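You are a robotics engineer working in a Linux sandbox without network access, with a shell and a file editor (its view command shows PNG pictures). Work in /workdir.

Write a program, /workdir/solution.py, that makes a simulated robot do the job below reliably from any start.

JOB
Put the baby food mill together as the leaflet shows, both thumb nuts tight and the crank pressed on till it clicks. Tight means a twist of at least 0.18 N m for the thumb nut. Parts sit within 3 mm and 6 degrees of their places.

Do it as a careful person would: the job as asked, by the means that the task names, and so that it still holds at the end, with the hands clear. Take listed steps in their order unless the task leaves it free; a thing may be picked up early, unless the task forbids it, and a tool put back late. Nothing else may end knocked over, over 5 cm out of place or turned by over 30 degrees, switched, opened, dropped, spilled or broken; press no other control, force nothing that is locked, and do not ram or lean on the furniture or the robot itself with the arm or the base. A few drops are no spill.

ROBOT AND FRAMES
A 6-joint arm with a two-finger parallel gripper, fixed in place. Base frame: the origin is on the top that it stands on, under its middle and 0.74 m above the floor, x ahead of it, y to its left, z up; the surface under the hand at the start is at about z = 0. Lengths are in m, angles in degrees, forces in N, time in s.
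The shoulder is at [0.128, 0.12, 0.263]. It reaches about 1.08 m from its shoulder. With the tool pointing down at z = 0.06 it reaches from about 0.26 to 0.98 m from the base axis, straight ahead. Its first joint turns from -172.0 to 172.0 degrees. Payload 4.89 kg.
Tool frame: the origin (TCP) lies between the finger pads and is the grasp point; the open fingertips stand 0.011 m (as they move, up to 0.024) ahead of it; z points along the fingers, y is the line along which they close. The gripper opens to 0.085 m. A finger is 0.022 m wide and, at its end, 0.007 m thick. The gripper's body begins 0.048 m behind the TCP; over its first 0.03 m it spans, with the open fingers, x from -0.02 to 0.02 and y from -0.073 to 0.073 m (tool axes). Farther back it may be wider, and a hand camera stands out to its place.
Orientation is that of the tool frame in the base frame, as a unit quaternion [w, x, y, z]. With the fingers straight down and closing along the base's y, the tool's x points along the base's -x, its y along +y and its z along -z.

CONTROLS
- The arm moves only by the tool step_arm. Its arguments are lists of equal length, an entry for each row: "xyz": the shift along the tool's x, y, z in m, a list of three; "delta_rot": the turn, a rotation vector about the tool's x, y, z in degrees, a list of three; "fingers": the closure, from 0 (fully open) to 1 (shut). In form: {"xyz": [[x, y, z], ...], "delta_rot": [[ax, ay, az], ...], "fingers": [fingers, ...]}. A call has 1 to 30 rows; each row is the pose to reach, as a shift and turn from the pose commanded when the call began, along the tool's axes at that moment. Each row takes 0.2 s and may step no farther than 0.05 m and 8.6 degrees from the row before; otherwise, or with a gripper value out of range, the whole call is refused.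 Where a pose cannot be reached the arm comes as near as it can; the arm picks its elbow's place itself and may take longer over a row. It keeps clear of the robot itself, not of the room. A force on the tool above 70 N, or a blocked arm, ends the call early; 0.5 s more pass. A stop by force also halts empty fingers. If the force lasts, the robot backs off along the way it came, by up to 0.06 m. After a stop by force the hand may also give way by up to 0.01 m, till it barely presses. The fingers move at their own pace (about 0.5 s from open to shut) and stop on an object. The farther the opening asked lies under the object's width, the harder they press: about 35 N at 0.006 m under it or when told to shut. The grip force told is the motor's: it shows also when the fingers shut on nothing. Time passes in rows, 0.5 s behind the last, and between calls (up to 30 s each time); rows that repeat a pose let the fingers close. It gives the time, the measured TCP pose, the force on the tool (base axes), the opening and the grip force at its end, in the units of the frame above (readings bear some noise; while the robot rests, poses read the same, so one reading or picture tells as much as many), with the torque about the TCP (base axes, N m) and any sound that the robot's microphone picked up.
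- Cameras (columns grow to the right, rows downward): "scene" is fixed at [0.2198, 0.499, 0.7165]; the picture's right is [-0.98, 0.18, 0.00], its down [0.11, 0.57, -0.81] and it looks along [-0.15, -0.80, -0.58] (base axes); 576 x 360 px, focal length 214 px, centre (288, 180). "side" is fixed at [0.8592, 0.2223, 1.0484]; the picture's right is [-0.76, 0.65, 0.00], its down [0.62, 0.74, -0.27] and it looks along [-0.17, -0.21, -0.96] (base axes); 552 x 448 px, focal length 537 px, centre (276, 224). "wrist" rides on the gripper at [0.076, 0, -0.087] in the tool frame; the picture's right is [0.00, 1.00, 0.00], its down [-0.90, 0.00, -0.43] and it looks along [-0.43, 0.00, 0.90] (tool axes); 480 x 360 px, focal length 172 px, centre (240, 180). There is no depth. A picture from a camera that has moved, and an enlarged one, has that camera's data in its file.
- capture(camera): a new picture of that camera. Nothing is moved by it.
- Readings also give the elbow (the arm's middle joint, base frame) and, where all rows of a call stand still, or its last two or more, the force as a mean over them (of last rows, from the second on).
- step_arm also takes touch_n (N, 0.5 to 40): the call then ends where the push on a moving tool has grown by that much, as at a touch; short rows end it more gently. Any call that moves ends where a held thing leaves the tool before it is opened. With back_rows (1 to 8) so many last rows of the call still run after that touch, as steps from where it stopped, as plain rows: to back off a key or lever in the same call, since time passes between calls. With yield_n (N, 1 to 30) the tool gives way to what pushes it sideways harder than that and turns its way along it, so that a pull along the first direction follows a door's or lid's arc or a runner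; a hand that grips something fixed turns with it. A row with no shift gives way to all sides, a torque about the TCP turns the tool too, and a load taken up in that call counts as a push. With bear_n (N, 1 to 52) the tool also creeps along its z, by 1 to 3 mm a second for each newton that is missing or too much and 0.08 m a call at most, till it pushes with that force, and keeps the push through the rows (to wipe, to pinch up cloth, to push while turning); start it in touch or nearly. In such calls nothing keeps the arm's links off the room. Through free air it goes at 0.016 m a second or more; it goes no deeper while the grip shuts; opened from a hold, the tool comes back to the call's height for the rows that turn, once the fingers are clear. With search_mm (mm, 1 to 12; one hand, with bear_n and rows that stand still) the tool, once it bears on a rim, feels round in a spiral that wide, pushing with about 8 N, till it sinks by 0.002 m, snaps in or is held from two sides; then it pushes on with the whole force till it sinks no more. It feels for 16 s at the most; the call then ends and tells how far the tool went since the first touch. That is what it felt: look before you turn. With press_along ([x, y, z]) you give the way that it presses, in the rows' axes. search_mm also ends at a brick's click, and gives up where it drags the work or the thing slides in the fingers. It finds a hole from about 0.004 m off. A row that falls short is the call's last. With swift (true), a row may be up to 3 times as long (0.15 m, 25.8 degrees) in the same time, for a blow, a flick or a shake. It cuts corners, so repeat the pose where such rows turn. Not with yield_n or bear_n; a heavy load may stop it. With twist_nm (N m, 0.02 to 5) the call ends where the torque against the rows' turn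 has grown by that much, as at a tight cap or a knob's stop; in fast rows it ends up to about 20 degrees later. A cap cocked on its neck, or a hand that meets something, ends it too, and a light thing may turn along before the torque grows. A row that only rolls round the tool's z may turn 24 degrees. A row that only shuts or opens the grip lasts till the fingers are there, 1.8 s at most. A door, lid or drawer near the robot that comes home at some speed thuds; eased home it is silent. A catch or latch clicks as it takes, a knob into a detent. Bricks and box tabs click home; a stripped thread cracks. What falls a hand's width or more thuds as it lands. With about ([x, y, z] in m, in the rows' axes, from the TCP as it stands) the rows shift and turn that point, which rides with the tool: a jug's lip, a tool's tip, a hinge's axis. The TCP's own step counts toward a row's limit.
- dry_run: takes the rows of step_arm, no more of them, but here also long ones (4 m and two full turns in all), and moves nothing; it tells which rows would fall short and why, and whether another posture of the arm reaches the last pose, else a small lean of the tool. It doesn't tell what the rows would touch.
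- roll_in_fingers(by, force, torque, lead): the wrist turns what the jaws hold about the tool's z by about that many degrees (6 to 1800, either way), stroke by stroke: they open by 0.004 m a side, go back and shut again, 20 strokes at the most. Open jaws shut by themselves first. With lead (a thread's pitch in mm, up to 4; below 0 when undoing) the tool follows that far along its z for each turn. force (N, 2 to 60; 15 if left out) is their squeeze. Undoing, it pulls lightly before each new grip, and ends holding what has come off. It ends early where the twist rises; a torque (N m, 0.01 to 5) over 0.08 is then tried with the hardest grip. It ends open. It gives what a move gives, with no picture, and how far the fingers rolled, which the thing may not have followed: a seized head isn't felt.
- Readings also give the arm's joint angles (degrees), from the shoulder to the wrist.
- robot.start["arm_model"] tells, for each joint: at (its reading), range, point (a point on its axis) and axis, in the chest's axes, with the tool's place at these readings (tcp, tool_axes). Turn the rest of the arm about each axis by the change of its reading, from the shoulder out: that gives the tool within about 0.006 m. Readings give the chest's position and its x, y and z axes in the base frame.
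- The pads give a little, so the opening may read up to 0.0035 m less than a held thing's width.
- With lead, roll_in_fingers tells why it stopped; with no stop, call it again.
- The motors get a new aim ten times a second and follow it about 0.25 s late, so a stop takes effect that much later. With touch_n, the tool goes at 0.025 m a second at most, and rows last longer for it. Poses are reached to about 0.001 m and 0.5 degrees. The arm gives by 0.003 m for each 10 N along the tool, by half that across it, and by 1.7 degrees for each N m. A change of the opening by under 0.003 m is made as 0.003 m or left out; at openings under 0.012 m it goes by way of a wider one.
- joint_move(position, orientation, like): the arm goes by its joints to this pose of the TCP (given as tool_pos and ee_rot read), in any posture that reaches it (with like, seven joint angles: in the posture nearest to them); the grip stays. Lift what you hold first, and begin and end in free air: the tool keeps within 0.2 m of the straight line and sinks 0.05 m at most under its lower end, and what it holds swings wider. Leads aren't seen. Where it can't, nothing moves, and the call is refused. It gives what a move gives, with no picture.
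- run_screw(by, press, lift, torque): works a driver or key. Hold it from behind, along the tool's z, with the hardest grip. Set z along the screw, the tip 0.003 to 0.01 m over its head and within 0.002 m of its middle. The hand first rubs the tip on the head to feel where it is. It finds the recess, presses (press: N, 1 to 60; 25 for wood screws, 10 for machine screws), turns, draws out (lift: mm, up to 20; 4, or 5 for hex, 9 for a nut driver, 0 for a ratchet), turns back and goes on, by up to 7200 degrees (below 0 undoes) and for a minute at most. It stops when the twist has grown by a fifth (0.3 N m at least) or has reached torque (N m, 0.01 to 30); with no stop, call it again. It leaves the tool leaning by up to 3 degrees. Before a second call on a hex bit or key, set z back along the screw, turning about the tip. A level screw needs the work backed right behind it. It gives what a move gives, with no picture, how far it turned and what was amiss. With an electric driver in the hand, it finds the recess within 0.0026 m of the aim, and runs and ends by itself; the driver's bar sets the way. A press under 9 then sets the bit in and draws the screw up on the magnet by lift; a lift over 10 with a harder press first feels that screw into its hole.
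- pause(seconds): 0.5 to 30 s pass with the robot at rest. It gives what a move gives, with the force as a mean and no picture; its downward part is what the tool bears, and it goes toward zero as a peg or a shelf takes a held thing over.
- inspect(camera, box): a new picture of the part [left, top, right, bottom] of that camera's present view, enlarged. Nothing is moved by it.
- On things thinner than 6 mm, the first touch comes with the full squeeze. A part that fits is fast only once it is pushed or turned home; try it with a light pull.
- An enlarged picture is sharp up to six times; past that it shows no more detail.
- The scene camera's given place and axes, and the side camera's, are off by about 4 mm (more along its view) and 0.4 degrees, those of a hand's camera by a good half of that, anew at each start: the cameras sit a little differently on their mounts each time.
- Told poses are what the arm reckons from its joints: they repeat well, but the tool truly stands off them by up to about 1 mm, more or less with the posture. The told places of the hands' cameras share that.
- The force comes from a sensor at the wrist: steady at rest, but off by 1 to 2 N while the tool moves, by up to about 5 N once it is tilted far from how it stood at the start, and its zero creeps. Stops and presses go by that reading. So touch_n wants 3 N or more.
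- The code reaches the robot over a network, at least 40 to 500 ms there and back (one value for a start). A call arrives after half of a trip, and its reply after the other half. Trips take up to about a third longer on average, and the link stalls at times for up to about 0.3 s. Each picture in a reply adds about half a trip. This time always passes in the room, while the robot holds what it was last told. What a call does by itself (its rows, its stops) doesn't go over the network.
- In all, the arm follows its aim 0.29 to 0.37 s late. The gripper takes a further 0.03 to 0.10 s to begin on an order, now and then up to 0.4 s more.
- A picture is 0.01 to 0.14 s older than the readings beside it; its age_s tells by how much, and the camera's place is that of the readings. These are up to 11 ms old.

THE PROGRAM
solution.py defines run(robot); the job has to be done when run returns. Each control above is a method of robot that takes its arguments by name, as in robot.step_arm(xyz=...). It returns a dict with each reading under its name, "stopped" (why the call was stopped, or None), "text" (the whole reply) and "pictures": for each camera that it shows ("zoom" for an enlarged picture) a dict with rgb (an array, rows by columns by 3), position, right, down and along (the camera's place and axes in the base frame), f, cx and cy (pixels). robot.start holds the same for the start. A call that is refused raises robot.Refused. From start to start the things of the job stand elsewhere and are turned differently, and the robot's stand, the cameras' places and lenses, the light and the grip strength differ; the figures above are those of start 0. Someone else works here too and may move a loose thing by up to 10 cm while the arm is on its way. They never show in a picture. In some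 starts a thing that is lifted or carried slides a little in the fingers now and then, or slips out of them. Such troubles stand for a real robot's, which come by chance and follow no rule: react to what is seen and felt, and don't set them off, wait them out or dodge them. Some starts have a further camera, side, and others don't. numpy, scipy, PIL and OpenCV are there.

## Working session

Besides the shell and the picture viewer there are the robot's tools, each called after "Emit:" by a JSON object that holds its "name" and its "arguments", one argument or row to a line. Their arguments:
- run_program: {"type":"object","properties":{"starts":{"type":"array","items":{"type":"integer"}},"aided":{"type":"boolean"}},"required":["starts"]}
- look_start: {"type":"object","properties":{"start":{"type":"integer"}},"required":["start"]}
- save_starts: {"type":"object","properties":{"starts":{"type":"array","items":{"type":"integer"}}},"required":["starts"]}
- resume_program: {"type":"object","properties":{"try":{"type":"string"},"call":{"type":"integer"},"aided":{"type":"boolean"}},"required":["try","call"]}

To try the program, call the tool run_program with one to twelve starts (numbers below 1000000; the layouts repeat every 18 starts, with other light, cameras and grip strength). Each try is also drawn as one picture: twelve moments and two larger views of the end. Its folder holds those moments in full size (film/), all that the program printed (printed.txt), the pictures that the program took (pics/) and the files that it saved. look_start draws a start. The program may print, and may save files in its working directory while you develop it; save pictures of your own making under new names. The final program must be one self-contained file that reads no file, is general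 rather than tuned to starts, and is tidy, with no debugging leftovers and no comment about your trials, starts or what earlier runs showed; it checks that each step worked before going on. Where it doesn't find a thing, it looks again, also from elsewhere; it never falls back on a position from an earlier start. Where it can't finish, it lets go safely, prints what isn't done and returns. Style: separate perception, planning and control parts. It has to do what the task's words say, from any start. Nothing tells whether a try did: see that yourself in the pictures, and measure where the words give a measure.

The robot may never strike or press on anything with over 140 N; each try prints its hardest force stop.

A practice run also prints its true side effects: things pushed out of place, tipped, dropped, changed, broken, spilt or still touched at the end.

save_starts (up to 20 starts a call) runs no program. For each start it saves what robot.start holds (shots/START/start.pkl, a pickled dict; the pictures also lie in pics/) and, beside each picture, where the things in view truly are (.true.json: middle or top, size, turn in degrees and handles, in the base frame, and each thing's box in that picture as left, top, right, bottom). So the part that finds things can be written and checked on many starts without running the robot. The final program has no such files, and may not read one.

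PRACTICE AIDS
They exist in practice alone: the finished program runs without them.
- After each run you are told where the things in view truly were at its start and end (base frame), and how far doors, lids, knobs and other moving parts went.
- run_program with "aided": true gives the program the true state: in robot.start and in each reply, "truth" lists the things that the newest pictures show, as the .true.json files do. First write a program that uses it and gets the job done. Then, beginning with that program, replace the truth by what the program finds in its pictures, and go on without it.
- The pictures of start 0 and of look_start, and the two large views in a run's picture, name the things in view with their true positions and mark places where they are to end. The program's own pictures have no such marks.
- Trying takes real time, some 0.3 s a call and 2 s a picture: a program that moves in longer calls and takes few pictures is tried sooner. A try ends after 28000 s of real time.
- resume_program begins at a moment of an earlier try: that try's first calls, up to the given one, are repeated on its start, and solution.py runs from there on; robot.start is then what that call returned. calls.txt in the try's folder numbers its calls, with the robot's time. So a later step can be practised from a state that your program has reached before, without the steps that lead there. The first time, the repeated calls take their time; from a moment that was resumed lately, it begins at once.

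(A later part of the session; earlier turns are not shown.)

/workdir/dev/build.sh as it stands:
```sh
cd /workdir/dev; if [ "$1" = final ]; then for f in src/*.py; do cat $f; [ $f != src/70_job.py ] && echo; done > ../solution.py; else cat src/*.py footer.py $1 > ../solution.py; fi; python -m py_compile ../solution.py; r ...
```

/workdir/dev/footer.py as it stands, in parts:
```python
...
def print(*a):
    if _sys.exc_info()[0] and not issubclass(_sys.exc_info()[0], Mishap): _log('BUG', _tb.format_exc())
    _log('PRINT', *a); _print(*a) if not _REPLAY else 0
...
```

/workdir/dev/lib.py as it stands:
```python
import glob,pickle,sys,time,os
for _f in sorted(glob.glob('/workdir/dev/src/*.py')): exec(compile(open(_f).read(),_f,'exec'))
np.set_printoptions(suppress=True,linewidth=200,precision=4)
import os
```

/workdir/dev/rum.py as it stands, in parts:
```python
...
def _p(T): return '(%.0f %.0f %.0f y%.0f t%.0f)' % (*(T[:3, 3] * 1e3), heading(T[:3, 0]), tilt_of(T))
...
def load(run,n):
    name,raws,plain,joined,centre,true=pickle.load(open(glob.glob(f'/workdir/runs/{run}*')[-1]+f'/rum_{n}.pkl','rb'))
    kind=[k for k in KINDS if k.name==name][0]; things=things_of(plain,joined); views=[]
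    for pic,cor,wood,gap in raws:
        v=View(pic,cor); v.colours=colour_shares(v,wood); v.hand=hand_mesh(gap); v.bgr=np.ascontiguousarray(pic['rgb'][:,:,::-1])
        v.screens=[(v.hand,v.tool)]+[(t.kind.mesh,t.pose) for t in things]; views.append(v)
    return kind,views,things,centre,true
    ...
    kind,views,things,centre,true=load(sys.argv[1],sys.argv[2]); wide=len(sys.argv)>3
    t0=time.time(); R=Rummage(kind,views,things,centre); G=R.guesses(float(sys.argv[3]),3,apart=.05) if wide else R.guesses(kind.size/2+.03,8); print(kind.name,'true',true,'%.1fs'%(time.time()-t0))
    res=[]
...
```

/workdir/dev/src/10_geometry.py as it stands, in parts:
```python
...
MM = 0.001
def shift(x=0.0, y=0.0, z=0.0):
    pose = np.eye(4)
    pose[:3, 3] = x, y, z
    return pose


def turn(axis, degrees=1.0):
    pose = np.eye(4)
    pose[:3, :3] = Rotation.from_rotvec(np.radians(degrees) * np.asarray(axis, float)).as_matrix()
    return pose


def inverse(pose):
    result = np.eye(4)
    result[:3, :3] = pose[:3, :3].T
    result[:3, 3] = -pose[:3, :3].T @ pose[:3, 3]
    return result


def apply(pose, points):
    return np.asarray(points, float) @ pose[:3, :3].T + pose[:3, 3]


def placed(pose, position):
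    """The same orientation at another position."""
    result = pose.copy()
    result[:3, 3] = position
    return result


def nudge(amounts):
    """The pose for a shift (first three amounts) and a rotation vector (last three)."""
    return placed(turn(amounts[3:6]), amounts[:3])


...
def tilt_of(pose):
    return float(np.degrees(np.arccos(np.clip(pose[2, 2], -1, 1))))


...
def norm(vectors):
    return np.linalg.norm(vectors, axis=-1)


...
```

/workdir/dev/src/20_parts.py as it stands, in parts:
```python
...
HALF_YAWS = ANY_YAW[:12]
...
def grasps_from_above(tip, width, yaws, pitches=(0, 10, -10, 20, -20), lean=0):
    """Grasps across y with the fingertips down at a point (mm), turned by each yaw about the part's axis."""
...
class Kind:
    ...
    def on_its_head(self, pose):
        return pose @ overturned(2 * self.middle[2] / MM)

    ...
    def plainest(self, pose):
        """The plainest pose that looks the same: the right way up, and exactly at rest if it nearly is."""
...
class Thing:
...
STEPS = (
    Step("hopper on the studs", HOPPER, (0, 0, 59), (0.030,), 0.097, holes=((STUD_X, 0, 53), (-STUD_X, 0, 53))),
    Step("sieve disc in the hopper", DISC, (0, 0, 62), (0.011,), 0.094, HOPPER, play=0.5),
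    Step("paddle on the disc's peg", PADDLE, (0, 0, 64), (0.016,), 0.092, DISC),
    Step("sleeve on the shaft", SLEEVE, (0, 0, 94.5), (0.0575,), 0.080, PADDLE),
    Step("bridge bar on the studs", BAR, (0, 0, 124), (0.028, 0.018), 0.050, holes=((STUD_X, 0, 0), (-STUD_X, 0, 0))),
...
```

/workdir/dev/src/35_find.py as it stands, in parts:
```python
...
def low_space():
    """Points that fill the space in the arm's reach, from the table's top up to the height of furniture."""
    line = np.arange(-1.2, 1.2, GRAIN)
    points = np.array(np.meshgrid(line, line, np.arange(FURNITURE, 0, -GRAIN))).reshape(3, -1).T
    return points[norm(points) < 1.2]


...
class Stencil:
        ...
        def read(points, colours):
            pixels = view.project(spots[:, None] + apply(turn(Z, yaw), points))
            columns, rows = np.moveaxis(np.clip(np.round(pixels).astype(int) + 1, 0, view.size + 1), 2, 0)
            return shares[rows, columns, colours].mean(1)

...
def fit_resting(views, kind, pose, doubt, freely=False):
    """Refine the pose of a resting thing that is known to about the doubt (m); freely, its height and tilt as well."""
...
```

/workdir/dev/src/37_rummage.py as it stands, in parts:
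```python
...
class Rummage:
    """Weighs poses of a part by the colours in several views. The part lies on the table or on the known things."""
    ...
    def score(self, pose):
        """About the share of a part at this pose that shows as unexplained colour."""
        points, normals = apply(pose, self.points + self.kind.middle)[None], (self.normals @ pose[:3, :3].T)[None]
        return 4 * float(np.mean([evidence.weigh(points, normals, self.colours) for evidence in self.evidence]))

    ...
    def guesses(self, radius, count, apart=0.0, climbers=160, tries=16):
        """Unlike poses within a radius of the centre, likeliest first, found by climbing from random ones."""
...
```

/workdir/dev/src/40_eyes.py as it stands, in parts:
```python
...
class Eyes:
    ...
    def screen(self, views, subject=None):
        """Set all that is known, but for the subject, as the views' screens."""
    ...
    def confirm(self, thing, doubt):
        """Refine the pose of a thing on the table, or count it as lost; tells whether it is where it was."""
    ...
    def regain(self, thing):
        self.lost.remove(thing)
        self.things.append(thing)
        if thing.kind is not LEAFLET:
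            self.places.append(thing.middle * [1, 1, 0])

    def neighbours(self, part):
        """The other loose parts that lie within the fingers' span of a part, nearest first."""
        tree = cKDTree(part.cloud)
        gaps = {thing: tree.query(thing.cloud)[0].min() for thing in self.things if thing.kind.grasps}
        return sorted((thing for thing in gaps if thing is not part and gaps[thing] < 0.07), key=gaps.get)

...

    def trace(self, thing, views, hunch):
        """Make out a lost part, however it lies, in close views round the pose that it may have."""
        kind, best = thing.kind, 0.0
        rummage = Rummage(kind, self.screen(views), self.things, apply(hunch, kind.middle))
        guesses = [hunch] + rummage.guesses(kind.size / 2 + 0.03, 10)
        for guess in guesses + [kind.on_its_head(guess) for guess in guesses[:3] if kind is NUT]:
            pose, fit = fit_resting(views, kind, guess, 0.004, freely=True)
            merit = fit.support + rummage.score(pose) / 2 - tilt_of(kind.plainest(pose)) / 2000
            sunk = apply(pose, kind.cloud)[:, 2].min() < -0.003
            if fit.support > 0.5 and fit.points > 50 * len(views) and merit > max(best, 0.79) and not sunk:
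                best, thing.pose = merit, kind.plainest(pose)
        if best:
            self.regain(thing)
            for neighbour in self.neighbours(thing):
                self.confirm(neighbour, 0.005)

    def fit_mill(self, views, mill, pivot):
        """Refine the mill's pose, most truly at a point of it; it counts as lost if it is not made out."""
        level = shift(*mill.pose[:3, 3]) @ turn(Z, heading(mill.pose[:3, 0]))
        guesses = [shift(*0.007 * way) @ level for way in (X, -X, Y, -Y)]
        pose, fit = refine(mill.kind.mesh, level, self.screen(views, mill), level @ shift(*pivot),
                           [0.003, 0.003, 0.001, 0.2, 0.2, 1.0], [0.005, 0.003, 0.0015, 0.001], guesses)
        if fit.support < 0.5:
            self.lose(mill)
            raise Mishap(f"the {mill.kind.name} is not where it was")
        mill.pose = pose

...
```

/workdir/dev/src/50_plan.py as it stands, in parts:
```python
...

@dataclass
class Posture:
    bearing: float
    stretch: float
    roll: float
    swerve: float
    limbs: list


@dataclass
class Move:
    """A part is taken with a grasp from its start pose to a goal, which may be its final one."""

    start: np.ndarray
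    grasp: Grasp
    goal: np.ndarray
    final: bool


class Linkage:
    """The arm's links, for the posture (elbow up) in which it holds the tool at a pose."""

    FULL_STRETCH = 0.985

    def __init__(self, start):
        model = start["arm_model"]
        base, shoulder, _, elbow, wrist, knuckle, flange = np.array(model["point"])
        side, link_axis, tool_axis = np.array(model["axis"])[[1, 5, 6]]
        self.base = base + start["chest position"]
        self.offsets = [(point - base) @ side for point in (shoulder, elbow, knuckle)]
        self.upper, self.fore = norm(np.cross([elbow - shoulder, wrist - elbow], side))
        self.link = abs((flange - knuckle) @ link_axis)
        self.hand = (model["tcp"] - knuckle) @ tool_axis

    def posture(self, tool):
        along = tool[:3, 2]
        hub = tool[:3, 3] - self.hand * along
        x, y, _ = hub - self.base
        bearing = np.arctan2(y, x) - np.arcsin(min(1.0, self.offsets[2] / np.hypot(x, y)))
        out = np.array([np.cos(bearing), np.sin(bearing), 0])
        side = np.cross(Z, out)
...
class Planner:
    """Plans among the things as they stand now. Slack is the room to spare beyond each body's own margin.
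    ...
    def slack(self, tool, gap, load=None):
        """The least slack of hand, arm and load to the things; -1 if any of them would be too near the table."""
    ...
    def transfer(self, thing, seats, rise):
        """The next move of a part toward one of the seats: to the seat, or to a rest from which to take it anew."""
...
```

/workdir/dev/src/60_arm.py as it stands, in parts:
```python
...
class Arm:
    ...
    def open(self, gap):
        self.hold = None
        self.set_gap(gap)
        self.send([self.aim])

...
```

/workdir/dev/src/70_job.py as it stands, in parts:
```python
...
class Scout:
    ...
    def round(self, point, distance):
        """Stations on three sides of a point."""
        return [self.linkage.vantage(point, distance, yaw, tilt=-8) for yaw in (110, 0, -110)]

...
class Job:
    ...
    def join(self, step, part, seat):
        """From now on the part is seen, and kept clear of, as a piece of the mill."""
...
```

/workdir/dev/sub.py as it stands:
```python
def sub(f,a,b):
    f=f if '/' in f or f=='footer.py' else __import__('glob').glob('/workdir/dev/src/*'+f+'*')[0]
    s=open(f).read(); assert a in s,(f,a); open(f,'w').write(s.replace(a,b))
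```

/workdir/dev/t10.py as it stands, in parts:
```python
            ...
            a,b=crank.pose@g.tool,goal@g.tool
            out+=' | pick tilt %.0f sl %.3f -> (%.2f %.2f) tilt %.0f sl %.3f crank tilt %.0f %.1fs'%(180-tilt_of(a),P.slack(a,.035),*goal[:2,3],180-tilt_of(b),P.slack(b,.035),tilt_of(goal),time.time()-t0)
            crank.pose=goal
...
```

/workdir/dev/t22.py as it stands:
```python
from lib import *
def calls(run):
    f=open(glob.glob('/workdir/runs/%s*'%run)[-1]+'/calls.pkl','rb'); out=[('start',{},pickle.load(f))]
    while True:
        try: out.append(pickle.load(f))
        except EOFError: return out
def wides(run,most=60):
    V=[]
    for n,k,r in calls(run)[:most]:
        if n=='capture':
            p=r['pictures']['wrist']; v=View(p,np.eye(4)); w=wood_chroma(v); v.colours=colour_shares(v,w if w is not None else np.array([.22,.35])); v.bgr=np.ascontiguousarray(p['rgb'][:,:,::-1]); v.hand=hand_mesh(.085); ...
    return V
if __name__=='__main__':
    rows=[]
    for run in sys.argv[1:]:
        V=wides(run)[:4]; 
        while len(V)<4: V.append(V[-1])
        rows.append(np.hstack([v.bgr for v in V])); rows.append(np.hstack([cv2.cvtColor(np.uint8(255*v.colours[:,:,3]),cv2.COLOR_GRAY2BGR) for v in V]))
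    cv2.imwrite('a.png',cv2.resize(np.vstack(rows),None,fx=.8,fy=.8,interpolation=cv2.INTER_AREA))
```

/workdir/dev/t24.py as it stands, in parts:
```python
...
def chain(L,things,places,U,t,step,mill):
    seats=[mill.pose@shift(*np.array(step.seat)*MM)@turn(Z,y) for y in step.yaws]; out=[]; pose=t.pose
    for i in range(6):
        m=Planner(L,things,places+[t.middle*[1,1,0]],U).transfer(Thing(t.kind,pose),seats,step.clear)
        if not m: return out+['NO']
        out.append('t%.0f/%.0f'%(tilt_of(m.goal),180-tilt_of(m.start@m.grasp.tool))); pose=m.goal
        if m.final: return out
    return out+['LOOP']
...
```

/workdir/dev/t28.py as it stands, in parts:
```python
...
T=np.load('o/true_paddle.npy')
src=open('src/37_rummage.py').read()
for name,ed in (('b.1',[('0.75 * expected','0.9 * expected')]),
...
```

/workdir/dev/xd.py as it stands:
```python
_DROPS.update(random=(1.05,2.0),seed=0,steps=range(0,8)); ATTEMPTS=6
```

```bash
cd /workdir/dev; awk -F'[][ ]' '$2>=157 && $2<=180' ../runs/027_start36/log.txt | sed 's/(.\..s cpu)//' | cut -c1-190 | grep -v "path top"
```

```text
[157 319s]   fit#84 sleeve (810.0 -209.5 -0.0 | yaw -2.8 tilt 0.0) d [0.90 -0.52 -0.10 -0.00 0.00 -1.35] sup 0.98 n 107
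[157 319s] identify sleeve like 0.94 shown 1.00 ok 
[157 319s] trace paddle FOUND mid [ 827. -116.   13.] (795.9 -86.6 22.3 | yaw -130.7 tilt 102.7) TRUE [] 
[157 319s] transfer paddle t103>t103 pick (831.2 -121.5 29.0 | yaw 137.1 tilt 166.3) roll 21 str 0.862 -> (712.6 -219.6 29.2 | yaw -132.9 tilt 166.3) roll -72 final False 
[159 341s]   fit#85 paddle (796.1 -86.7 22.5 | yaw -130.7 tilt 102.7) d [0.26 -0.12 0.18 0.10 -0.10 0.06] sup 0.93 n 333
[159 341s] identify paddle like 0.84 shown 0.76 ok 
[161 347s] feel left 0.3 F [-0.9  0.4  0.8]  
[162 347s]   fit#86 paddle (795.9 -86.7 22.3 | yaw -130.8 tilt 102.6) d [-0.20 0.03 -0.15 -0.02 -0.13 -0.08] sup 0.95 n 330
[162 347s] identify paddle like 0.71 shown 0.71 ok 
[163 349s] grip 8.0 -> 7.6 F [-0.6  0.7  1.3] 
[166 356s]   fit#87 paddle (678.1 -254.2 57.9 | yaw -40.4 tilt 102.9) d [-0.17 0.23 -0.05 -0.34 0.07 -0.49] sup 0.95 n 306
[166 356s] fit_held True (46.8 -0.1 17.6 | yaw -90.2 tilt 90.0) 
[168 362s] feel left 3.2 F [-0.1  0.5  0.6] stopped in row 13: the force on the tool changed by as much  
[171 366s]   fit#88 paddle (678.1 -255.2 21.9 | yaw -38.7 tilt 102.2) d [-0.66 0.85 -0.34 0.43 -0.28 2.16] sup 0.58 n 336
[171 366s] identify paddle like 0.67 shown 1.00 ok 
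[171 366s] transfer paddle t102>t0 pick (714.3 -208.5 27.4 | yaw -143.1 tilt 122.1) roll -45 str 0.818 -> (715.8 -207.8 56.5 | yaw 60.0 tilt 135.0) roll 111 final False 
[173 372s]   fit#89 paddle (680.5 -253.6 21.6 | yaw -35.6 tilt 101.7) d [0.63 3.18 0.04 0.41 -0.26 3.15] sup 0.54 n 330
[173 372s] identify paddle like 0.70 shown 1.00 ok 
[175 378s] feel left 0.2 F [-0.4 -0.3 -0.1]  
[176 378s]   fit#90 paddle (679.4 -253.1 22.0 | yaw -38.7 tilt 101.9) d [0.60 -0.93 0.23 0.27 0.68 -3.16] sup 0.58 n 328
[176 378s] identify paddle like 0.54 shown 1.00 REJECTED 
[176 378s] lose paddle 
[176 378s] PRINT paddle on the disc's peg: the paddle is not where it was
[180 386s]   fit#91 paddle (688.6 -251.3 -0.0 | yaw 121.3 tilt 0.0) d [-6.77 2.78 -0.02 0.00 -0.00 1.26] sup 0.19 n 298
[180 386s] identify paddle like 0.42 shown 1.00 REJECTED 
```

```bash
cd /workdir/dev; echo "_DROPS.update(random=(1.05,2.0),seed=0,steps=range(2,8)); ATTEMPTS=6" > xd.py; sh build.sh xd.py
```

```text
(no output)
```

Emit:
{"name": "run_program", "arguments": {
  "starts": [9,14,15,17],
  "aided": true
}}

```text
start 9: the program ran to its end; ended at 801 s after 354 calls; force stops 0; side effects: none; picture: runs/028_start9/film.png
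truly, at the start (base frame, m): food mill pot middle [0.597, 0.052, 0.071], turned 24.0 degrees; mill hopper middle [0.949, -0.12, 0.033], turned 130.0 degrees; sieve disc middle [0.863, -0.345, 0.009], turned -32.0 degrees; mill paddle middle [0.803, -0.26, 0.044], turned 57.0 degrees; pressure sleeve middle [0.746, -0.09, 0.015], turned -177.0 degrees; bridge bar middle [0.841, -0.177, 0.004], turned 135.0 degrees; thumb nut middle [0.709, -0.243, 0.008], turned -109.0 degrees; thumb nut middle [0.946, -0.281, 0.008], turned -30.0 degrees; mill crank middle [0.819, -0.045, 0.02], turned -115.0 degrees; food mill leaflet middle [0.395, -0.123, 0.133], turned 136.0 degrees
truly, at the end (base frame, m): food mill pot middle [0.597, 0.052, 0.071], turned 24.0 degrees; mill hopper middle [0.598, 0.052, 0.092], turned -156.0 degrees; sieve disc middle [0.598, 0.052, 0.071], turned 7.0 degrees; mill paddle middle [0.598, 0.051, 0.108], turned -157.0 degrees; pressure sleeve middle [0.596, 0.08, 0.079], turned -178.0 degrees; bridge bar middle [0.841, -0.177, 0.004], turned 135.0 degrees; thumb nut middle [0.709, -0.243, 0.008], turned -109.0 degrees; thumb nut middle [0.946, -0.281, 0.008], turned -30.0 degrees; mill crank middle [0.819, -0.045, 0.02], turned -115.0 degrees
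sieve disc in the hopper: the sieve disc is not where it was
the sieve disc caught on its way down
paddle on the disc's peg: the part slipped out of the fingers
sleeve on the shaft: the part slipped out of the fingers
sleeve on the shaft: the sleeve is not to be seen
sleeve on the shaft: the sleeve is not to be seen
sleeve on the shaft: the sleeve is not to be seen
sleeve on the shaft: the sleeve is not to be seen
sleeve on the shaft: the sleeve is not to be seen
Not done: sleeve on the shaft, bridge bar on the studs, first thumb nut tight, second thumb nut tight, crank pressed on

start 14: the program ran to its end; ended at 1896 s after 679 calls; force stops 0; side effects: mill nut1 on the floor; picture: runs/028_start14/film.png
truly, at the start (base frame, m): food mill pot middle [0.64, 0.098, 0.071], turned -28.0 degrees; mill hopper middle [0.959, -0.121, 0.033], turned 137.0 degrees; sieve disc middle [0.829, -0.353, 0.009], turned 180.0 degrees; mill paddle middle [0.783, -0.229, 0.044], turned 49.0 degrees; pressure sleeve middle [0.753, -0.177, 0.015], turned 83.0 degrees; bridge bar middle [0.841, -0.177, 0.004], turned 135.0 degrees; thumb nut middle [0.711, -0.106, 0.008], turned -146.0 degrees; thumb nut middle [0.942, -0.282, 0.008], turned -54.0 degrees; mill crank middle [0.805, -0.051, 0.02], turned -128.0 degrees; food mill leaflet middle [0.426, -0.163, 0.133], turned 150.0 degrees
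truly, at the end (base frame, m): food mill pot middle [0.64, 0.098, 0.071], turned -28.0 degrees; mill hopper middle [0.64, 0.098, 0.092], turned 152.0 degrees; sieve disc middle [0.639, 0.097, 0.071], turned -131.0 degrees; mill paddle middle [0.639, 0.098, 0.108], turned -28.0 degrees; pressure sleeve middle [0.639, 0.097, 0.109], turned 92.0 degrees; bridge bar middle [0.64, 0.098, 0.128], turned 152.0 degrees; thumb nut middle [-0.261, 1.792, -0.732], turned -74.0 degrees; thumb nut middle [0.712, 0.059, 0.14], turned -78.0 degrees; mill crank middle [0.806, -0.052, 0.02], turned -131.0 degrees; food mill leaflet middle [0.426, -0.163, 0.133], turned 150.0 degrees
paddle on the disc's peg: the part slipped out of the fingers
paddle on the disc's peg: the paddle is not to be seen
sleeve on the shaft: the part slipped out of the fingers
bridge bar on the studs: the part slipped out of the fingers
first thumb nut tight: the part slipped out of the fingers
first thumb nut tight: a move ended early (stopped in row 5: the held thing left the tool; the commanded pose is now the measured one)
the thumb nut caught on its way down
the thumb nut caught on its way down
the thumb nut caught on its way down
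the thumb nut caught on its way down
the thumb nut caught on its way down
second thumb nut tight: the thumb nut is not to be seen
second thumb nut tight: the thumb nut is not to be seen
second thumb nut tight: the thumb nut is not to be seen
second thumb nut tight: the thumb nut is not to be seen
second thumb nut tight: the thumb nut is not to be seen
second thumb nut tight: the thumb nut is not to be seen
Not done: second thumb nut tight, crank pressed on

start 15: the program ran to its end; ended at 772 s after 354 calls; force stops 0; side effects: none; picture: runs/028_start15/film.png
truly, at the start (base frame, m): food mill pot middle [0.491, -0.411, 0.071], turned 112.0 degrees; mill hopper middle [0.585, -0.765, 0.033], turned 86.0 degrees; sieve disc middle [0.366, -0.83, 0.009], turned -80.0 degrees; mill paddle middle [0.391, -0.737, 0.044], turned 10.0 degrees; pressure sleeve middle [0.425, -0.625, 0.015], turned -93.0 degrees; bridge bar middle [0.47, -0.72, 0.004], turned 90.0 degrees; thumb nut middle [0.418, -0.671, 0.008], turned -48.0 degrees; thumb nut middle [0.456, -0.872, 0.008], turned 153.0 degrees; mill crank middle [0.542, -0.618, 0.02], turned 162.0 degrees; food mill leaflet middle [0.154, -0.381, 0.133], turned 97.0 degrees
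truly, at the end (base frame, m): food mill pot middle [0.491, -0.411, 0.071], turned 112.0 degrees; mill hopper middle [0.491, -0.412, 0.092], turned 112.0 degrees; sieve disc middle [0.491, -0.412, 0.071], turned -67.0 degrees; mill paddle middle [0.47, -0.439, 0.105], turned 126.0 degrees; pressure sleeve middle [0.425, -0.625, 0.015], turned -93.0 degrees; bridge bar middle [0.47, -0.72, 0.004], turned 90.0 degrees; thumb nut middle [0.418, -0.671, 0.008], turned -48.0 degrees; thumb nut middle [0.456, -0.872, 0.008], turned 153.0 degrees; mill crank middle [0.542, -0.618, 0.02], turned 162.0 degrees
the hopper caught on its way down
paddle on the disc's peg: the part slipped out of the fingers
paddle on the disc's peg: the paddle is not to be seen
paddle on the disc's peg: the paddle is not to be seen
paddle on the disc's peg: the paddle is not to be seen
paddle on the disc's peg: the paddle is not to be seen
paddle on the disc's peg: the paddle is not to be seen
Not done: paddle on the disc's peg, sleeve on the shaft, bridge bar on the studs, first thumb nut tight, second thumb nut tight, crank pressed on

start 17: the program ran to its end; ended at 1859 s after 591 calls; force stops 0; side effects: mill nut1 on the floor; picture: runs/028_start17/film.png
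truly, at the start (base frame, m): food mill pot middle [0.577, -0.045, 0.071], turned -127.0 degrees; mill hopper middle [0.918, -0.245, 0.033], turned 136.0 degrees; sieve disc middle [0.819, -0.447, 0.009], turned -78.0 degrees; mill paddle middle [0.707, -0.38, 0.044], turned 22.0 degrees; pressure sleeve middle [0.723, -0.296, 0.015], turned -96.0 degrees; bridge bar middle [0.806, -0.283, 0.004], turned 135.0 degrees; thumb nut middle [0.682, -0.244, 0.008], turned -67.0 degrees; thumb nut middle [0.904, -0.378, 0.008], turned -43.0 degrees; mill crank middle [0.786, -0.142, 0.02], turned -117.0 degrees; food mill leaflet middle [0.346, -0.206, 0.133], turned 125.0 degrees
truly, at the end (base frame, m): food mill pot middle [0.577, -0.044, 0.071], turned -126.0 degrees; mill hopper middle [0.577, -0.044, 0.092], turned -126.0 degrees; sieve disc middle [0.577, -0.044, 0.071], turned -45.0 degrees; mill paddle middle [0.578, -0.044, 0.108], turned -127.0 degrees; pressure sleeve middle [0.578, -0.044, 0.109], turned -66.0 degrees; bridge bar middle [0.577, -0.043, 0.128], turned -126.0 degrees; thumb nut middle [1.839, 0.276, -0.726], turned 2.0 degrees; thumb nut middle [0.625, 0.022, 0.14], turned 28.0 degrees; mill crank middle [0.786, -0.142, 0.02], turned -117.0 degrees; food mill leaflet middle [0.346, -0.206, 0.133], turned 125.0 degrees
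paddle on the disc's peg: the part slipped out of the fingers
sleeve on the shaft: the part slipped out of the fingers
bridge bar on the studs: the part slipped out of the fingers
first thumb nut tight: the part slipped out of the fingers
second thumb nut tight: the thumb nut is not to be seen
second thumb nut tight: the thumb nut is not to be seen
second thumb nut tight: the thumb nut is not to be seen
second thumb nut tight: the thumb nut is not to be seen
second thumb nut tight: the thumb nut is not to be seen
second thumb nut tight: the thumb nut is not to be seen
Not done: second thumb nut tight, crank pressed on
```

```bash
cd /workdir/dev; for s in 9 15; do grep -n "INJECTED at\|\] guesses\|\] trace\|PRINT" ../runs/028_start$s/log.txt | sed 's/^[0-9]*://; s/(.\..s cpu)//; s/array(//g; s/  */ /g; s/rum_[0-9]*.pkl//' | awk '/INJECTED/{n++} n>='$([ $s = 9 ] && echo 2 || echo 1) | cut -c1-175 | head -14; echo; done
```

```text
[209 386s] INJECTED at [0.5977, 0.0548, 0.2005]
[209 388s] PRINT sleeve on the shaft: the part slipped out of the fingers
[215 404s] guesses sleeve  [598. 80. 81.] t143 0.58 [598. 82. 78.] t130 0.57 [596. 80. 79.] t116 0.56 
[215 404s] trace sleeve NOT FOUND mid [597. 55. 179.] (597.3 54.8 164.3 | yaw -6.3 tilt 0.1) TRUE [([596., 80., 79.]), -178.0, 180)] 
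[224 432s] guesses sleeve  [596. 79. 79.] t119 0.64 [813. -51. 11.] t101 0.09 [375. 5. 62.] t16 0.04 
[231 458s] guesses sleeve  [595. 79. 76.] t91 0.65 [594. 80. 80.] t128 0.64 [595. 79. 77.] t106 0.64 
[231 458s] trace sleeve NOT FOUND mid [597. 55. 179.] (597.3 54.8 164.3 | yaw -6.3 tilt 0.1) TRUE [([596., 80., 79.]), -178.0, 180)] 
[238 483s] guesses sleeve  [817. -48. 9.] t84 0.09 [814. -52. 12.] t104 0.08 [815. -54. 16.] t43 0.07 
[238 483s] trace sleeve NOT FOUND mid [597. 55. 179.] (597.3 54.8 164.3 | yaw -6.3 tilt 0.1) TRUE [([596., 80., 79.]), -178.0, 180)] 
[245 509s] guesses sleeve  
[245 509s] trace sleeve NOT FOUND mid [597. 55. 179.] (597.3 54.8 164.3 | yaw -6.3 tilt 0.1) TRUE [([596., 80., 79.]), -178.0, 180)] 
[257 534s] guesses sleeve  [823. 412. 17.] t149 0.71 [944. 308. 20.] t54 0.62 [871. 376. 19.] t127 0.60 (12.6s cpu)
[285 584s] guesses sleeve  [1091. 391. 14.] t68 0.66 [1052. 432. 9.] t91 0.66 [1013. 463. 2.] t89 0.61 (23.5s cpu)
[285 584s] PRINT sleeve on the shaft: the sleeve is not to be seen

[122 160s] INJECTED at [0.4918, -0.4167, 0.1753]
[122 164s] PRINT paddle on the disc's peg: the part slipped out of the fingers
[129 180s] guesses paddle  [ 478. -435. 107.] t64 0.12 [ 494. -416. 107.] t5 0.08 [ 488. -408. 41.] t161 0.08 
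[129 180s] trace paddle NOT FOUND mid [ 492. -416. 140.] (492.2 -416.2 96.2 | yaw 112.2 tilt 0.2) TRUE [([ 470., -439., 105.]), 126.0, 49)] 
[138 208s] guesses paddle  [ 483. -425. 114.] t14 0.11 [ 487. -415. 43.] t172 0.08 [ 431. -379. 47.] t34 0.05 
[145 232s] guesses paddle  [ 464. -448. 109.] t53 0.11 [ 488. -422. 113.] t10 0.09 [ 464. -445. 108.] t66 0.08 
[145 232s] trace paddle NOT FOUND mid [ 492. -416. 140.] (492.2 -416.2 96.2 | yaw 112.2 tilt 0.2) TRUE [([ 470., -439., 105.]), 126.0, 49)] 
[152 258s] guesses paddle  [ 473. -420. 41.] t156 0.05 [ 466. -442. 105.] t129 0.05 [ 515. -374. 53.] t64 0.04 
[152 258s] trace paddle NOT FOUND mid [ 492. -416. 140.] (492.2 -416.2 96.2 | yaw 112.2 tilt 0.2) TRUE [([ 470., -439., 105.]), 126.0, 49)] 
[159 283s] guesses paddle  [ 459. -457. 114.] t115 0.08 [ 459. -454. 105.] t153 0.07 [ 425. -378. 50.] t27 0.07 
[159 283s] trace paddle NOT FOUND mid [ 492. -416. 140.] (492.2 -416.2 96.2 | yaw 112.2 tilt 0.2) TRUE [([ 470., -439., 105.]), 126.0, 49)] 
[182 310s] guesses paddle  [ 430. -382. 24.] t104 0.07 [ 497. -410. 108.] t2 0.07 [ 500. -434. 42.] t159 0.07 (12.6s cpu)
[188 340s] guesses paddle  [ 428. -372. 48.] t18 0.07 [ 424. -406. 39.] t90 0.07 [ 430. -372. 46.] t10 0.07 
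[188 340s] trace paddle NOT FOUND mid [ 492. -416. 140.] (492.2 -416.2 96.2 | yaw 112.2 tilt 0.2) TRUE [([ 470., -439., 105.]), 126.0, 49)] 
```

```bash
cd /workdir/dev; sed -i 's/guesses(kind.size\/2+.03,8)/guesses(kind.size\/2+.03,10)/' rum.py; python rum.py 028_start9 231 | cut -c1-120 | head -8; cp a.png b.png; python rum.py 028_start15 129 | cut -c1-120| head -8; python -c "
import cv2,numpy as np
cv2.imwrite('a.png',np.vstack([cv2.imread('b.png'),cv2.imread('a.png')]))"
```

```text
sleeve true [(array([596.,  80.,  79.]), -178.0, 180)] 7.6s
(591 93 76 y-161 t91) 0.65 -> (592 94 74 y-175 t95) [593.  80.  73.] sup 0.39 n 278 score 0.55 low 61.9
(605 77 89 y139 t128) 0.64 -> (604 72 84 y91 t98) [591.  78.  82.] sup 0.29 n 339 score 0.52 low 70.8
(602 67 81 y39 t106) 0.64 -> (602 68 82 y41 t116) [596.  80.  76.] sup 0.24 n 331 score 0.62 low 61.2
(605 71 79 y91 t109) 0.64 -> (608 73 72 y77 t99) [596.  81.  70.] sup 0.23 n 284 score 0.57 low 58.2
(593 94 85 y-167 t116) 0.63 -> (591 93 84 y-165 t119) [593.  81.  77.] sup 0.34 n 312 score 0.56 low 61.4
(581 87 83 y-81 t113) 0.62 -> (584 91 76 y-98 t109) [595.  83.  71.] sup 0.27 n 281 score 0.55 low 57.3
(593 67 73 y-18 t82) 0.62 -> (592 65 69 y-13 t90) [596.  79.  69.] sup 0.35 n 254 score 0.53 low 59.0
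paddle true [(array([ 470., -439.,  105.]), 126.0, 49)] 7.8s
(506 -408 88 y-91 t64) 0.12 -> (508 -411 94 y-86 t67) [ 478. -438.  111.] sup 0.38 n 754 score 0.08 low 66.9
(491 -415 63 y33 t5) 0.08 -> (489 -412 61 y36 t7) [ 494. -413.  104.] sup 0.43 n 614 score 0.08 low 59.1
(499 -416 82 y44 t161) 0.08 -> (500 -412 79 y43 t161) [ 489. -403.   37.] sup 0.41 n 486 score 0.06 low -4.9
(496 -416 77 y33 t152) 0.08 -> (493 -416 80 y34 t156) [ 482. -402.   40.] sup 0.37 n 568 score 0.06 low -1.4
(496 -420 74 y24 t146) 0.07 -> (499 -416 73 y27 t150) [ 492. -396.   35.] sup 0.39 n 424 score 0.07 low -4.5
(487 -415 85 y25 t166) 0.06 -> (490 -411 86 y27 t167) [ 497. -417.   43.] sup 0.37 n 657 score 0.06 low -0.6
(502 -426 75 y90 t148) 0.06 -> (503 -424 77 y89 t147) [ 480. -416.   40.] sup 0.40 n 532 score 0.06 low 2.2
```

View /workdir/dev/a.png

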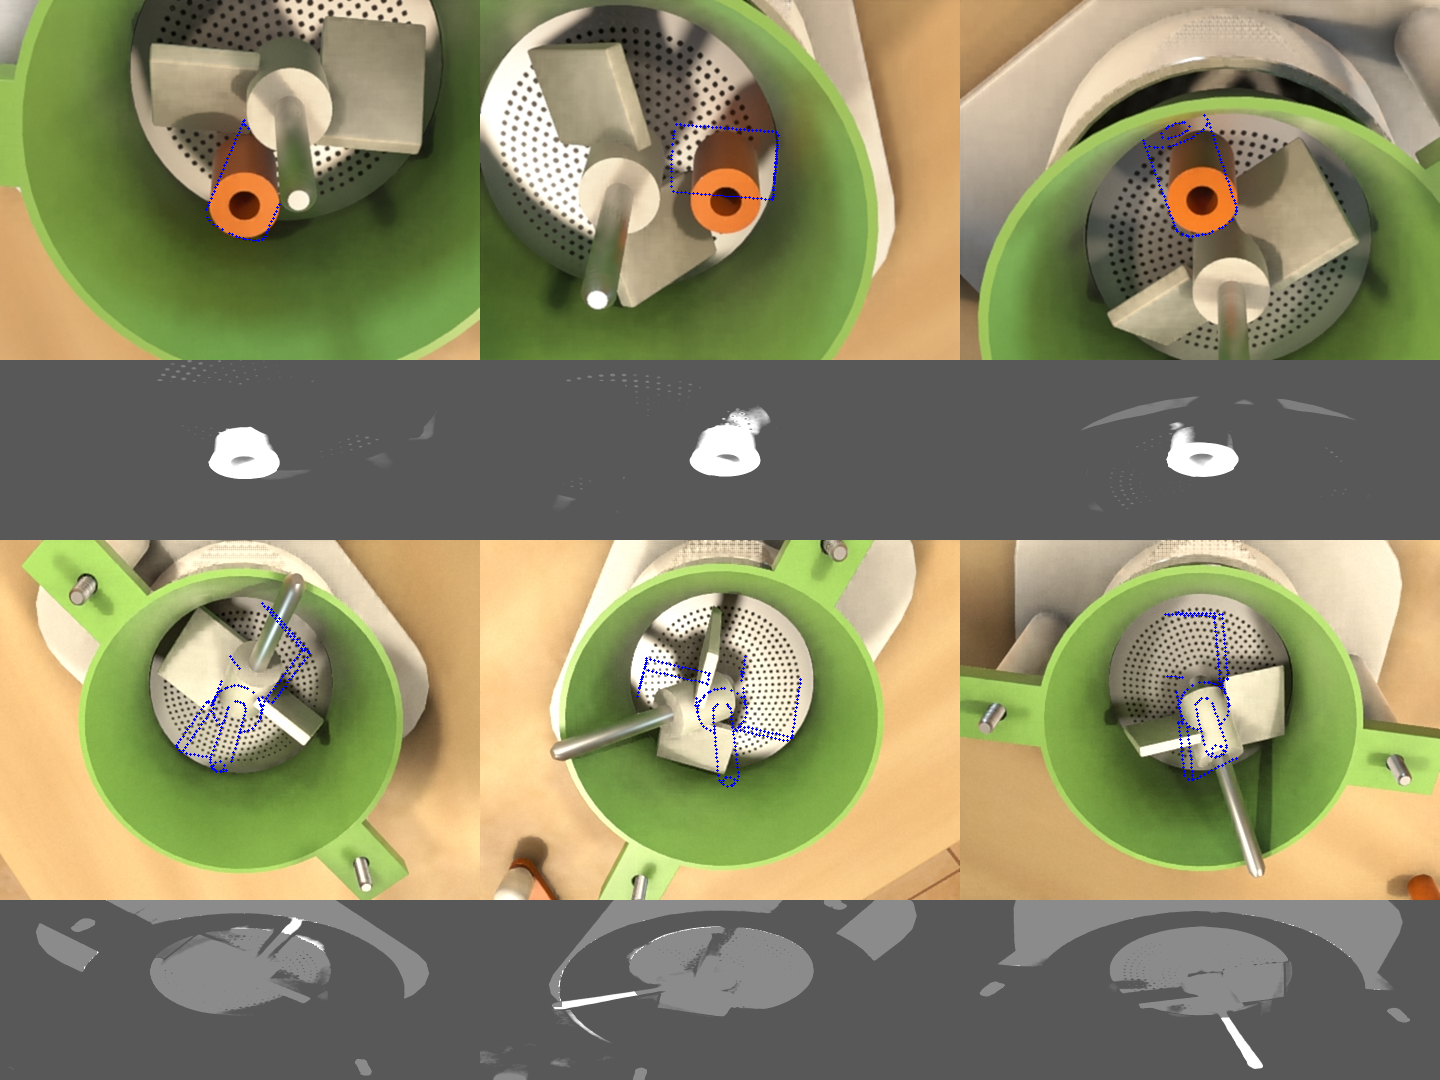

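```bash
cd /workdir/dev; cat > t29.py <<'EOF'
from rum import *
J=[('028_start15','129'),('028_start15','145'),('026_start0','236'),('026_start0','250'),('028_start9','215'),('028_start9','231'),('026_start0','243'),('028_start15','159')]
for run,n in J[int(sys.argv[1])::2]:
    kind,views,things,centre,true=load(run,n); t0=time.time()
    R=Rummage(kind,views,things,centre); G=R.guesses(kind.size/2+.03,50,climbers=int(sys.argv[2])); res=[]; t1=time.time()
    G+=[shift(*apply(g,kind.middle))@shift(*-kind.middle) for g in G[:1]]
    for i,g in enumerate(G):
        p,f=fit_resting(views,kind,g,.004,True); s=R.score(p); err=min(norm(x[0]-apply(p,kind.middle)*1e3) for x in true)
        if f.points>150: res.append((f.support+s/2,f.support,s,err,tilt_of(p),i))
    fm=lambda r:'m%.2f sup%.2f sc%.2f e%.0f t%.0f #%d'%r
    print(run,n,kind.name,len(G),'%.0fs %.0fs'%(t1-t0,time.time()-t1),'|',' | '.join(fm(r) for r in sorted(res)[::-1][:2]),'| nearest',fm(min(res,key=lambda r:r[3])),flush=True)
EOF
python t29.py 0 160 > o/a.txt & python t29.py 1 160 > o/b.txt; wait; cat o/a.txt o/b.txt
```

```text
028_start15 129 paddle 51 8s 3s | m0.56 sup0.54 sc0.04 e52 t65 #45 | m0.47 sup0.43 sc0.08 e35 t7 #1 | nearest m0.30 sup0.28 sc0.05 e7 t9 #50
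026_start0 236 paddle 51 7s 8s | m0.59 sup0.54 sc0.11 e1 t46 #1 | m0.59 sup0.53 sc0.11 e1 t46 #0 | nearest m0.59 sup0.54 sc0.11 e1 t46 #1
028_start9 215 sleeve 33 7s 1s | m1.17 sup0.94 sc0.46 e1 t180 #10 | m1.16 sup0.92 sc0.46 e1 t180 #17 | nearest m1.17 sup0.94 sc0.46 e1 t180 #10
026_start0 243 paddle 51 7s 4s | m0.61 sup0.58 sc0.07 e4 t57 #2 | m0.39 sup0.37 sc0.04 e114 t85 #37 | nearest m0.61 sup0.58 sc0.07 e4 t57 #2
028_start15 145 paddle 51 8s 3s | m0.65 sup0.64 sc0.02 e100 t91 #43 | m0.50 sup0.46 sc0.10 e4 t65 #2 | nearest m0.28 sup0.27 sc0.03 e4 t117 #7
026_start0 250 paddle 51 7s 7s | m0.39 sup0.34 sc0.11 e5 t70 #0 | m0.38 sup0.36 sc0.05 e81 t141 #20 | nearest m0.28 sup0.27 sc0.02 e1 t5 #50
028_start9 231 sleeve 39 7s 1s | m1.17 sup0.92 sc0.50 e0 t0 #24 | m1.16 sup0.92 sc0.48 e0 t0 #38 | nearest m1.17 sup0.92 sc0.50 e0 t0 #24
028_start15 159 paddle 51 7s 3s | m0.41 sup0.39 sc0.03 e19 t48 #32 | m0.35 sup0.33 sc0.04 e22 t107 #39 | nearest m0.34 sup0.33 sc0.02 e18 t138 #19
```

```bash
cd /workdir/dev; cat > t29.py <<'EOF'
from rum import *
J=[('028_start15','129'),('028_start15','145'),('026_start0','236'),('026_start0','250'),('026_start0','354'),('026_start0','243'),('026_start5','162'),('026_start5','270'),('028_start15','152'),('026_start0','347')]
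for run,n in J[int(sys.argv[1])::2]:
    kind,views,things,centre,true=load(run,n); t0=time.time()
    R=Rummage(kind,views,things,centre); G=R.guesses(kind.size/2+.03,30); res=[]; t1=time.time(); ch=np.random.default_rng(0)
    def tr(g,i):
        p,f=fit_resting(views,kind,g,.004,True); s=R.score(p); err=min(norm(x[0]-apply(p,kind.middle)*1e3) for x in true)
        if f.points>150: res.append((f.support+s/2,f.support,s,err,tilt_of(p),i,p))
    for i,g in enumerate(G): tr(g,i)
    for i in range(200):
        top=sorted(res,key=lambda r:-(r[1]*max(r[2],0)))[:4]; p=top[ch.integers(len(top))][6]
        m=shift(*kind.middle)
        tr(p@m@nudge(ch.normal(0,1,6)*[.002,.002,.006,7,7,0])@turn(Z,ch.uniform(-90,90)*ch.choice([.2,1]))@inverse(m),100+i)
    fm=lambda r:'m%.2f sup%.2f sc%.2f e%.0f t%.0f #%d'%r[:6]
    res.sort(key=lambda r:-r[0]); first=[r for r in res if r[0]>res[0][0]-.05]
    print(run,n,kind.name,true[0][2],'%.0fs %.0fs'%(t1-t0,time.time()-t1),'|',fm(res[0]),'| first',min(r[5] for r in first),flush=True)
EOF
python t29.py 0 > o/a.txt & python t29.py 1 > o/b.txt; wait; cat o/a.txt o/b.txt
```

```text
028_start15 129 paddle 49 8s 29s | m0.91 sup0.87 sc0.08 e0 t49 #240 | first 133
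026_start0 236 paddle 46 8s 56s | m0.96 sup0.89 sc0.14 e1 t46 #159 | first 113
026_start0 354 paddle 46 8s 40s | m0.94 sup0.89 sc0.10 e1 t46 #166 | first 103
026_start5 162 sieve disc 78 7s 11s | m0.63 sup0.57 sc0.12 e18 t46 #194 | first 152
028_start15 152 paddle 49 11s 26s | m0.58 sup0.58 sc0.01 e90 t93 #132 | first 132
028_start15 145 paddle 49 8s 26s | m0.92 sup0.88 sc0.09 e0 t49 #141 | first 106
026_start0 250 paddle 46 8s 60s | m0.98 sup0.90 sc0.16 e1 t46 #262 | first 116
026_start0 243 paddle 46 7s 30s | m0.96 sup0.93 sc0.07 e1 t46 #152 | first 103
026_start5 270 sieve disc 78 10s 10s | m0.80 sup0.79 sc0.01 e24 t150 #286 | first 190
026_start0 347 paddle 46 7s 41s | m0.98 sup0.90 sc0.16 e1 t46 #147 | first 0
```

```bash
cd /workdir/dev; python - <<'EOF'
from sub import sub
s=open('src/40_eyes.py').read()
a=s.index('    def trace(self'); b=s.index('    def fit_mill')
s=s[:a]+'''    def trace(self, thing, views, hunch):
        """Make out a lost part, however it lies, in close views round the pose that it may have."""
        pose = pin_down(thing.kind, self.screen(views), self.things, hunch)
        if pose is not None:
            thing.pose = pose
            self.regain(thing)
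            for neighbour in self.neighbours(thing):
                self.confirm(neighbour, 0.005)

'''+s[b:]
open('src/40_eyes.py','w').write(s)
open('src/37_rummage.py','a').write('''

@dataclass
class Trial:
    """A fitted pose with the share of its edges that are found, and the share of it that shows by colour."""

    pose: np.ndarray
    support: float
    score: float

    @property
    def merit(self):
        return self.support + self.score / 2 - tilt_of(self.pose) / 2000


def pin_down(kind, views, things, hunch):
    """The pose of a part that close views show near a hunch, or None.

    Guesses by colour are fitted to the edges. While no fit is clear, the most promising ones are shaken and refitted.
    """
    def attempt(guess):
        pose, fit = fit_resting(views, kind, guess, 0.004, freely=True)
        if fit.points > 50 * len(views) and apply(pose, kind.cloud)[:, 2].min() > -0.003:
            trials.append(Trial(kind.plainest(pose), fit.support, rummage.score(pose)))

    rummage, trials = Rummage(kind, views, things, apply(hunch, kind.middle)), []
    chance, middle = np.random.default_rng(0), shift(*kind.middle)
    guesses = [hunch] + rummage.guesses(kind.size / 2 + 0.03, 30)
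    variants = [(kind.on_its_head(guess), placed(np.eye(4), apply(guess, kind.middle) - kind.middle))
                for guess in guesses[:4]]
    for guess in itertools.chain(guesses, *variants):
        attempt(guess)
    for hop in range(100 if trials else 0):
        if hop >= 20 and max(trials, key=lambda trial: trial.merit).support > 0.8:
            break
        promising = sorted(trials, key=lambda trial: -trial.support * trial.score)[:4]
        shake = nudge(chance.normal(0, [0.002, 0.002, 0.006, 7, 7, chance.choice([10, 50])]))
        attempt(promising[hop % len(promising)].pose @ middle @ shake @ inverse(middle))
    sound = [trial for trial in trials if trial.support > 0.5 and trial.merit > 0.79]
    return max(sound, key=lambda trial: trial.merit).pose if sound else None
''')
EOF
cat > t29.py <<'EOF'
from rum import *
from rum import _p
from t22 import calls
J=[('028_start15','129'),('028_start9','231'),('026_start0','236'),('026_start0','105'),('026_start5','270'),('026_start16','167'),('023_start7','332'),('023_start10','165'),('024_start12','472'),('026_start16','82'),('026_start0','371'),('024_start12','234')]
for run,n in J[int(sys.argv[1])::2]:
    kind,views,things,centre,true=load(run,n); t0=time.time()
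    p=pin_down(kind,views,things,shift(*centre-kind.middle)); msg=''
    if p is not None:
        msg='%s e%.1f'%(_p(p),min(norm(x[0]-apply(p,kind.middle)*1e3) for x in true))
        st=[s for s in STEPS if s.kind is kind][0]; S=pickle.load(open('/workdir/runs/%s/state_0.pkl'%run,'rb')); m=[t for t in things if t.kind.name in('mill','pot')]
        if m:
            mv=Planner(Linkage(S[1]),things,S[7],low_space()[:1]+5).transfer(Thing(kind,p),[m[0].pose@shift(*np.array(st.seat)*MM)@turn(Z,y) for y in st.yaws],st.clear)
            msg+=' NO WAY' if mv is None else ' tool t%.0f final %s'%(tilt_of(mv.start@mv.grasp.tool),mv.final)
    print(run,n,kind.name,[x[2] for x in true],'%.0fs'%(time.time()-t0),msg,flush=True)
EOF
python t29.py 0 > o/a.txt 2>&1 & python t29.py 1 > o/b.txt 2>&1; wait; cat o/a.txt o/b.txt
```

```text
028_start15 129 paddle [49] 18s 
026_start0 236 paddle [46] 32s (632 90 76 y-34 t46) e0.6 tool t175 final False
026_start5 270 sieve disc [78] 16s 
023_start7 332 thumb nut [180, 0] 12s (680 -285 16 y21 t180) e0.8 tool t135 final False
024_start12 472 crank [90] 28s (1012 -122 11 y-168 t90) e1.3 tool t150 final False
026_start0 371 paddle [46] 8s 
028_start9 231 sleeve [180] 13s (596 80 64 y-160 t0) e0.3 NO WAY
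026_start0 105 hopper [20] 46s (636 94 90 y-40 t17) e1.5 tool t166 final True
026_start16 167 sieve disc [0] 11s (639 67 62 y-29 t0) e0.9 tool t180 final True
023_start10 165 sleeve [0] 8s (741 -152 0 y101 t0) e0.7 tool t180 final True
026_start16 82 hopper [22] 35s (623 73 91 y69 t20) e0.8 tool t165 final True
024_start12 234 bridge bar [0] 10s (709 -69 0 y-84 t0) e0.8 tool t172 final False
```

```bash
cd /workdir/dev; cat > t31.py <<'EOF'
from rum import *
from rum import _p
run='028_start9'; kind,views,things,centre,true=load(run,'231'); S=pickle.load(open('/workdir/runs/%s/state_0.pkl'%run,'rb')); m=[t for t in things if t.kind.name=='mill'][0]
P=Planner(Linkage(S[1]),things,S[7],low_space()[:1]+5); p=shift(.596,.080,.064)
for h in (12,18,21,23):
  for spare in (.014,.008):
    G=grasps_from_above((0,0,h),19,HALF_YAWS); r=sorted([(min(P.slack(p@g.tool@shift(z=-d),g.width+spare) for d in (0,.03,.06)),i) for i,g in enumerate(G)])[::-1]
    print(h,spare,[(round(a*1e3,1),i) for a,i in r[:3]])
EOF
python t31.py
cat > t29.py <<'EOF'
from rum import *
kind,views,things,centre,true=load('028_start15','129')
T=[]; _T=Trial
def Trial(*a): t=_T(*a); T.append(t); return t
import lib; lib.Trial=Trial
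pin_down(kind,views,things,shift(*centre-kind.middle)); print(len(T))
for t in sorted(T,key=lambda t:-t.support*t.score)[:6]: print(T.index(t) if 0 else [i for i,x in enumerate(T) if x is t],'%.2f %.2f'%(t.support,t.score),np.round(apply(t.pose,kind.middle)*1e3),'%.0f'%tilt_of(t.pose))
EOF
python t29.py
```

```text
12 0.014 [(-2.0, 119), (-2.0, 113), (-2.0, 109)]
12 0.008 [(-2.0, 119), (-2.0, 113), (-2.0, 109)]
18 0.014 [(-0.6, 75), (-0.6, 70), (-0.7, 65)]
18 0.008 [(-1.1, 75), (-1.1, 70), (-1.2, 55)]
21 0.014 [(0.6, 65), (0.6, 60), (0.2, 67)]
21 0.008 [(1.8, 65), (1.8, 60), (1.5, 75)]
23 0.014 [(1.2, 61), (1.2, 67), (1.2, 65)]
23 0.008 [(2.6, 65), (2.6, 60), (1.7, 67)]
132
[79] 0.50 0.08 [ 491. -414.   99.] 5
[120] 0.48 0.07 [ 492. -414.  102.] 5
[110] 0.43 0.08 [ 492. -415.  103.] 8
[108] 0.47 0.07 [ 491. -414.  101.] 3
[2] 0.43 0.08 [ 494. -413.  104.] 7
[36] 0.41 0.08 [ 493. -413.  104.] 5
```

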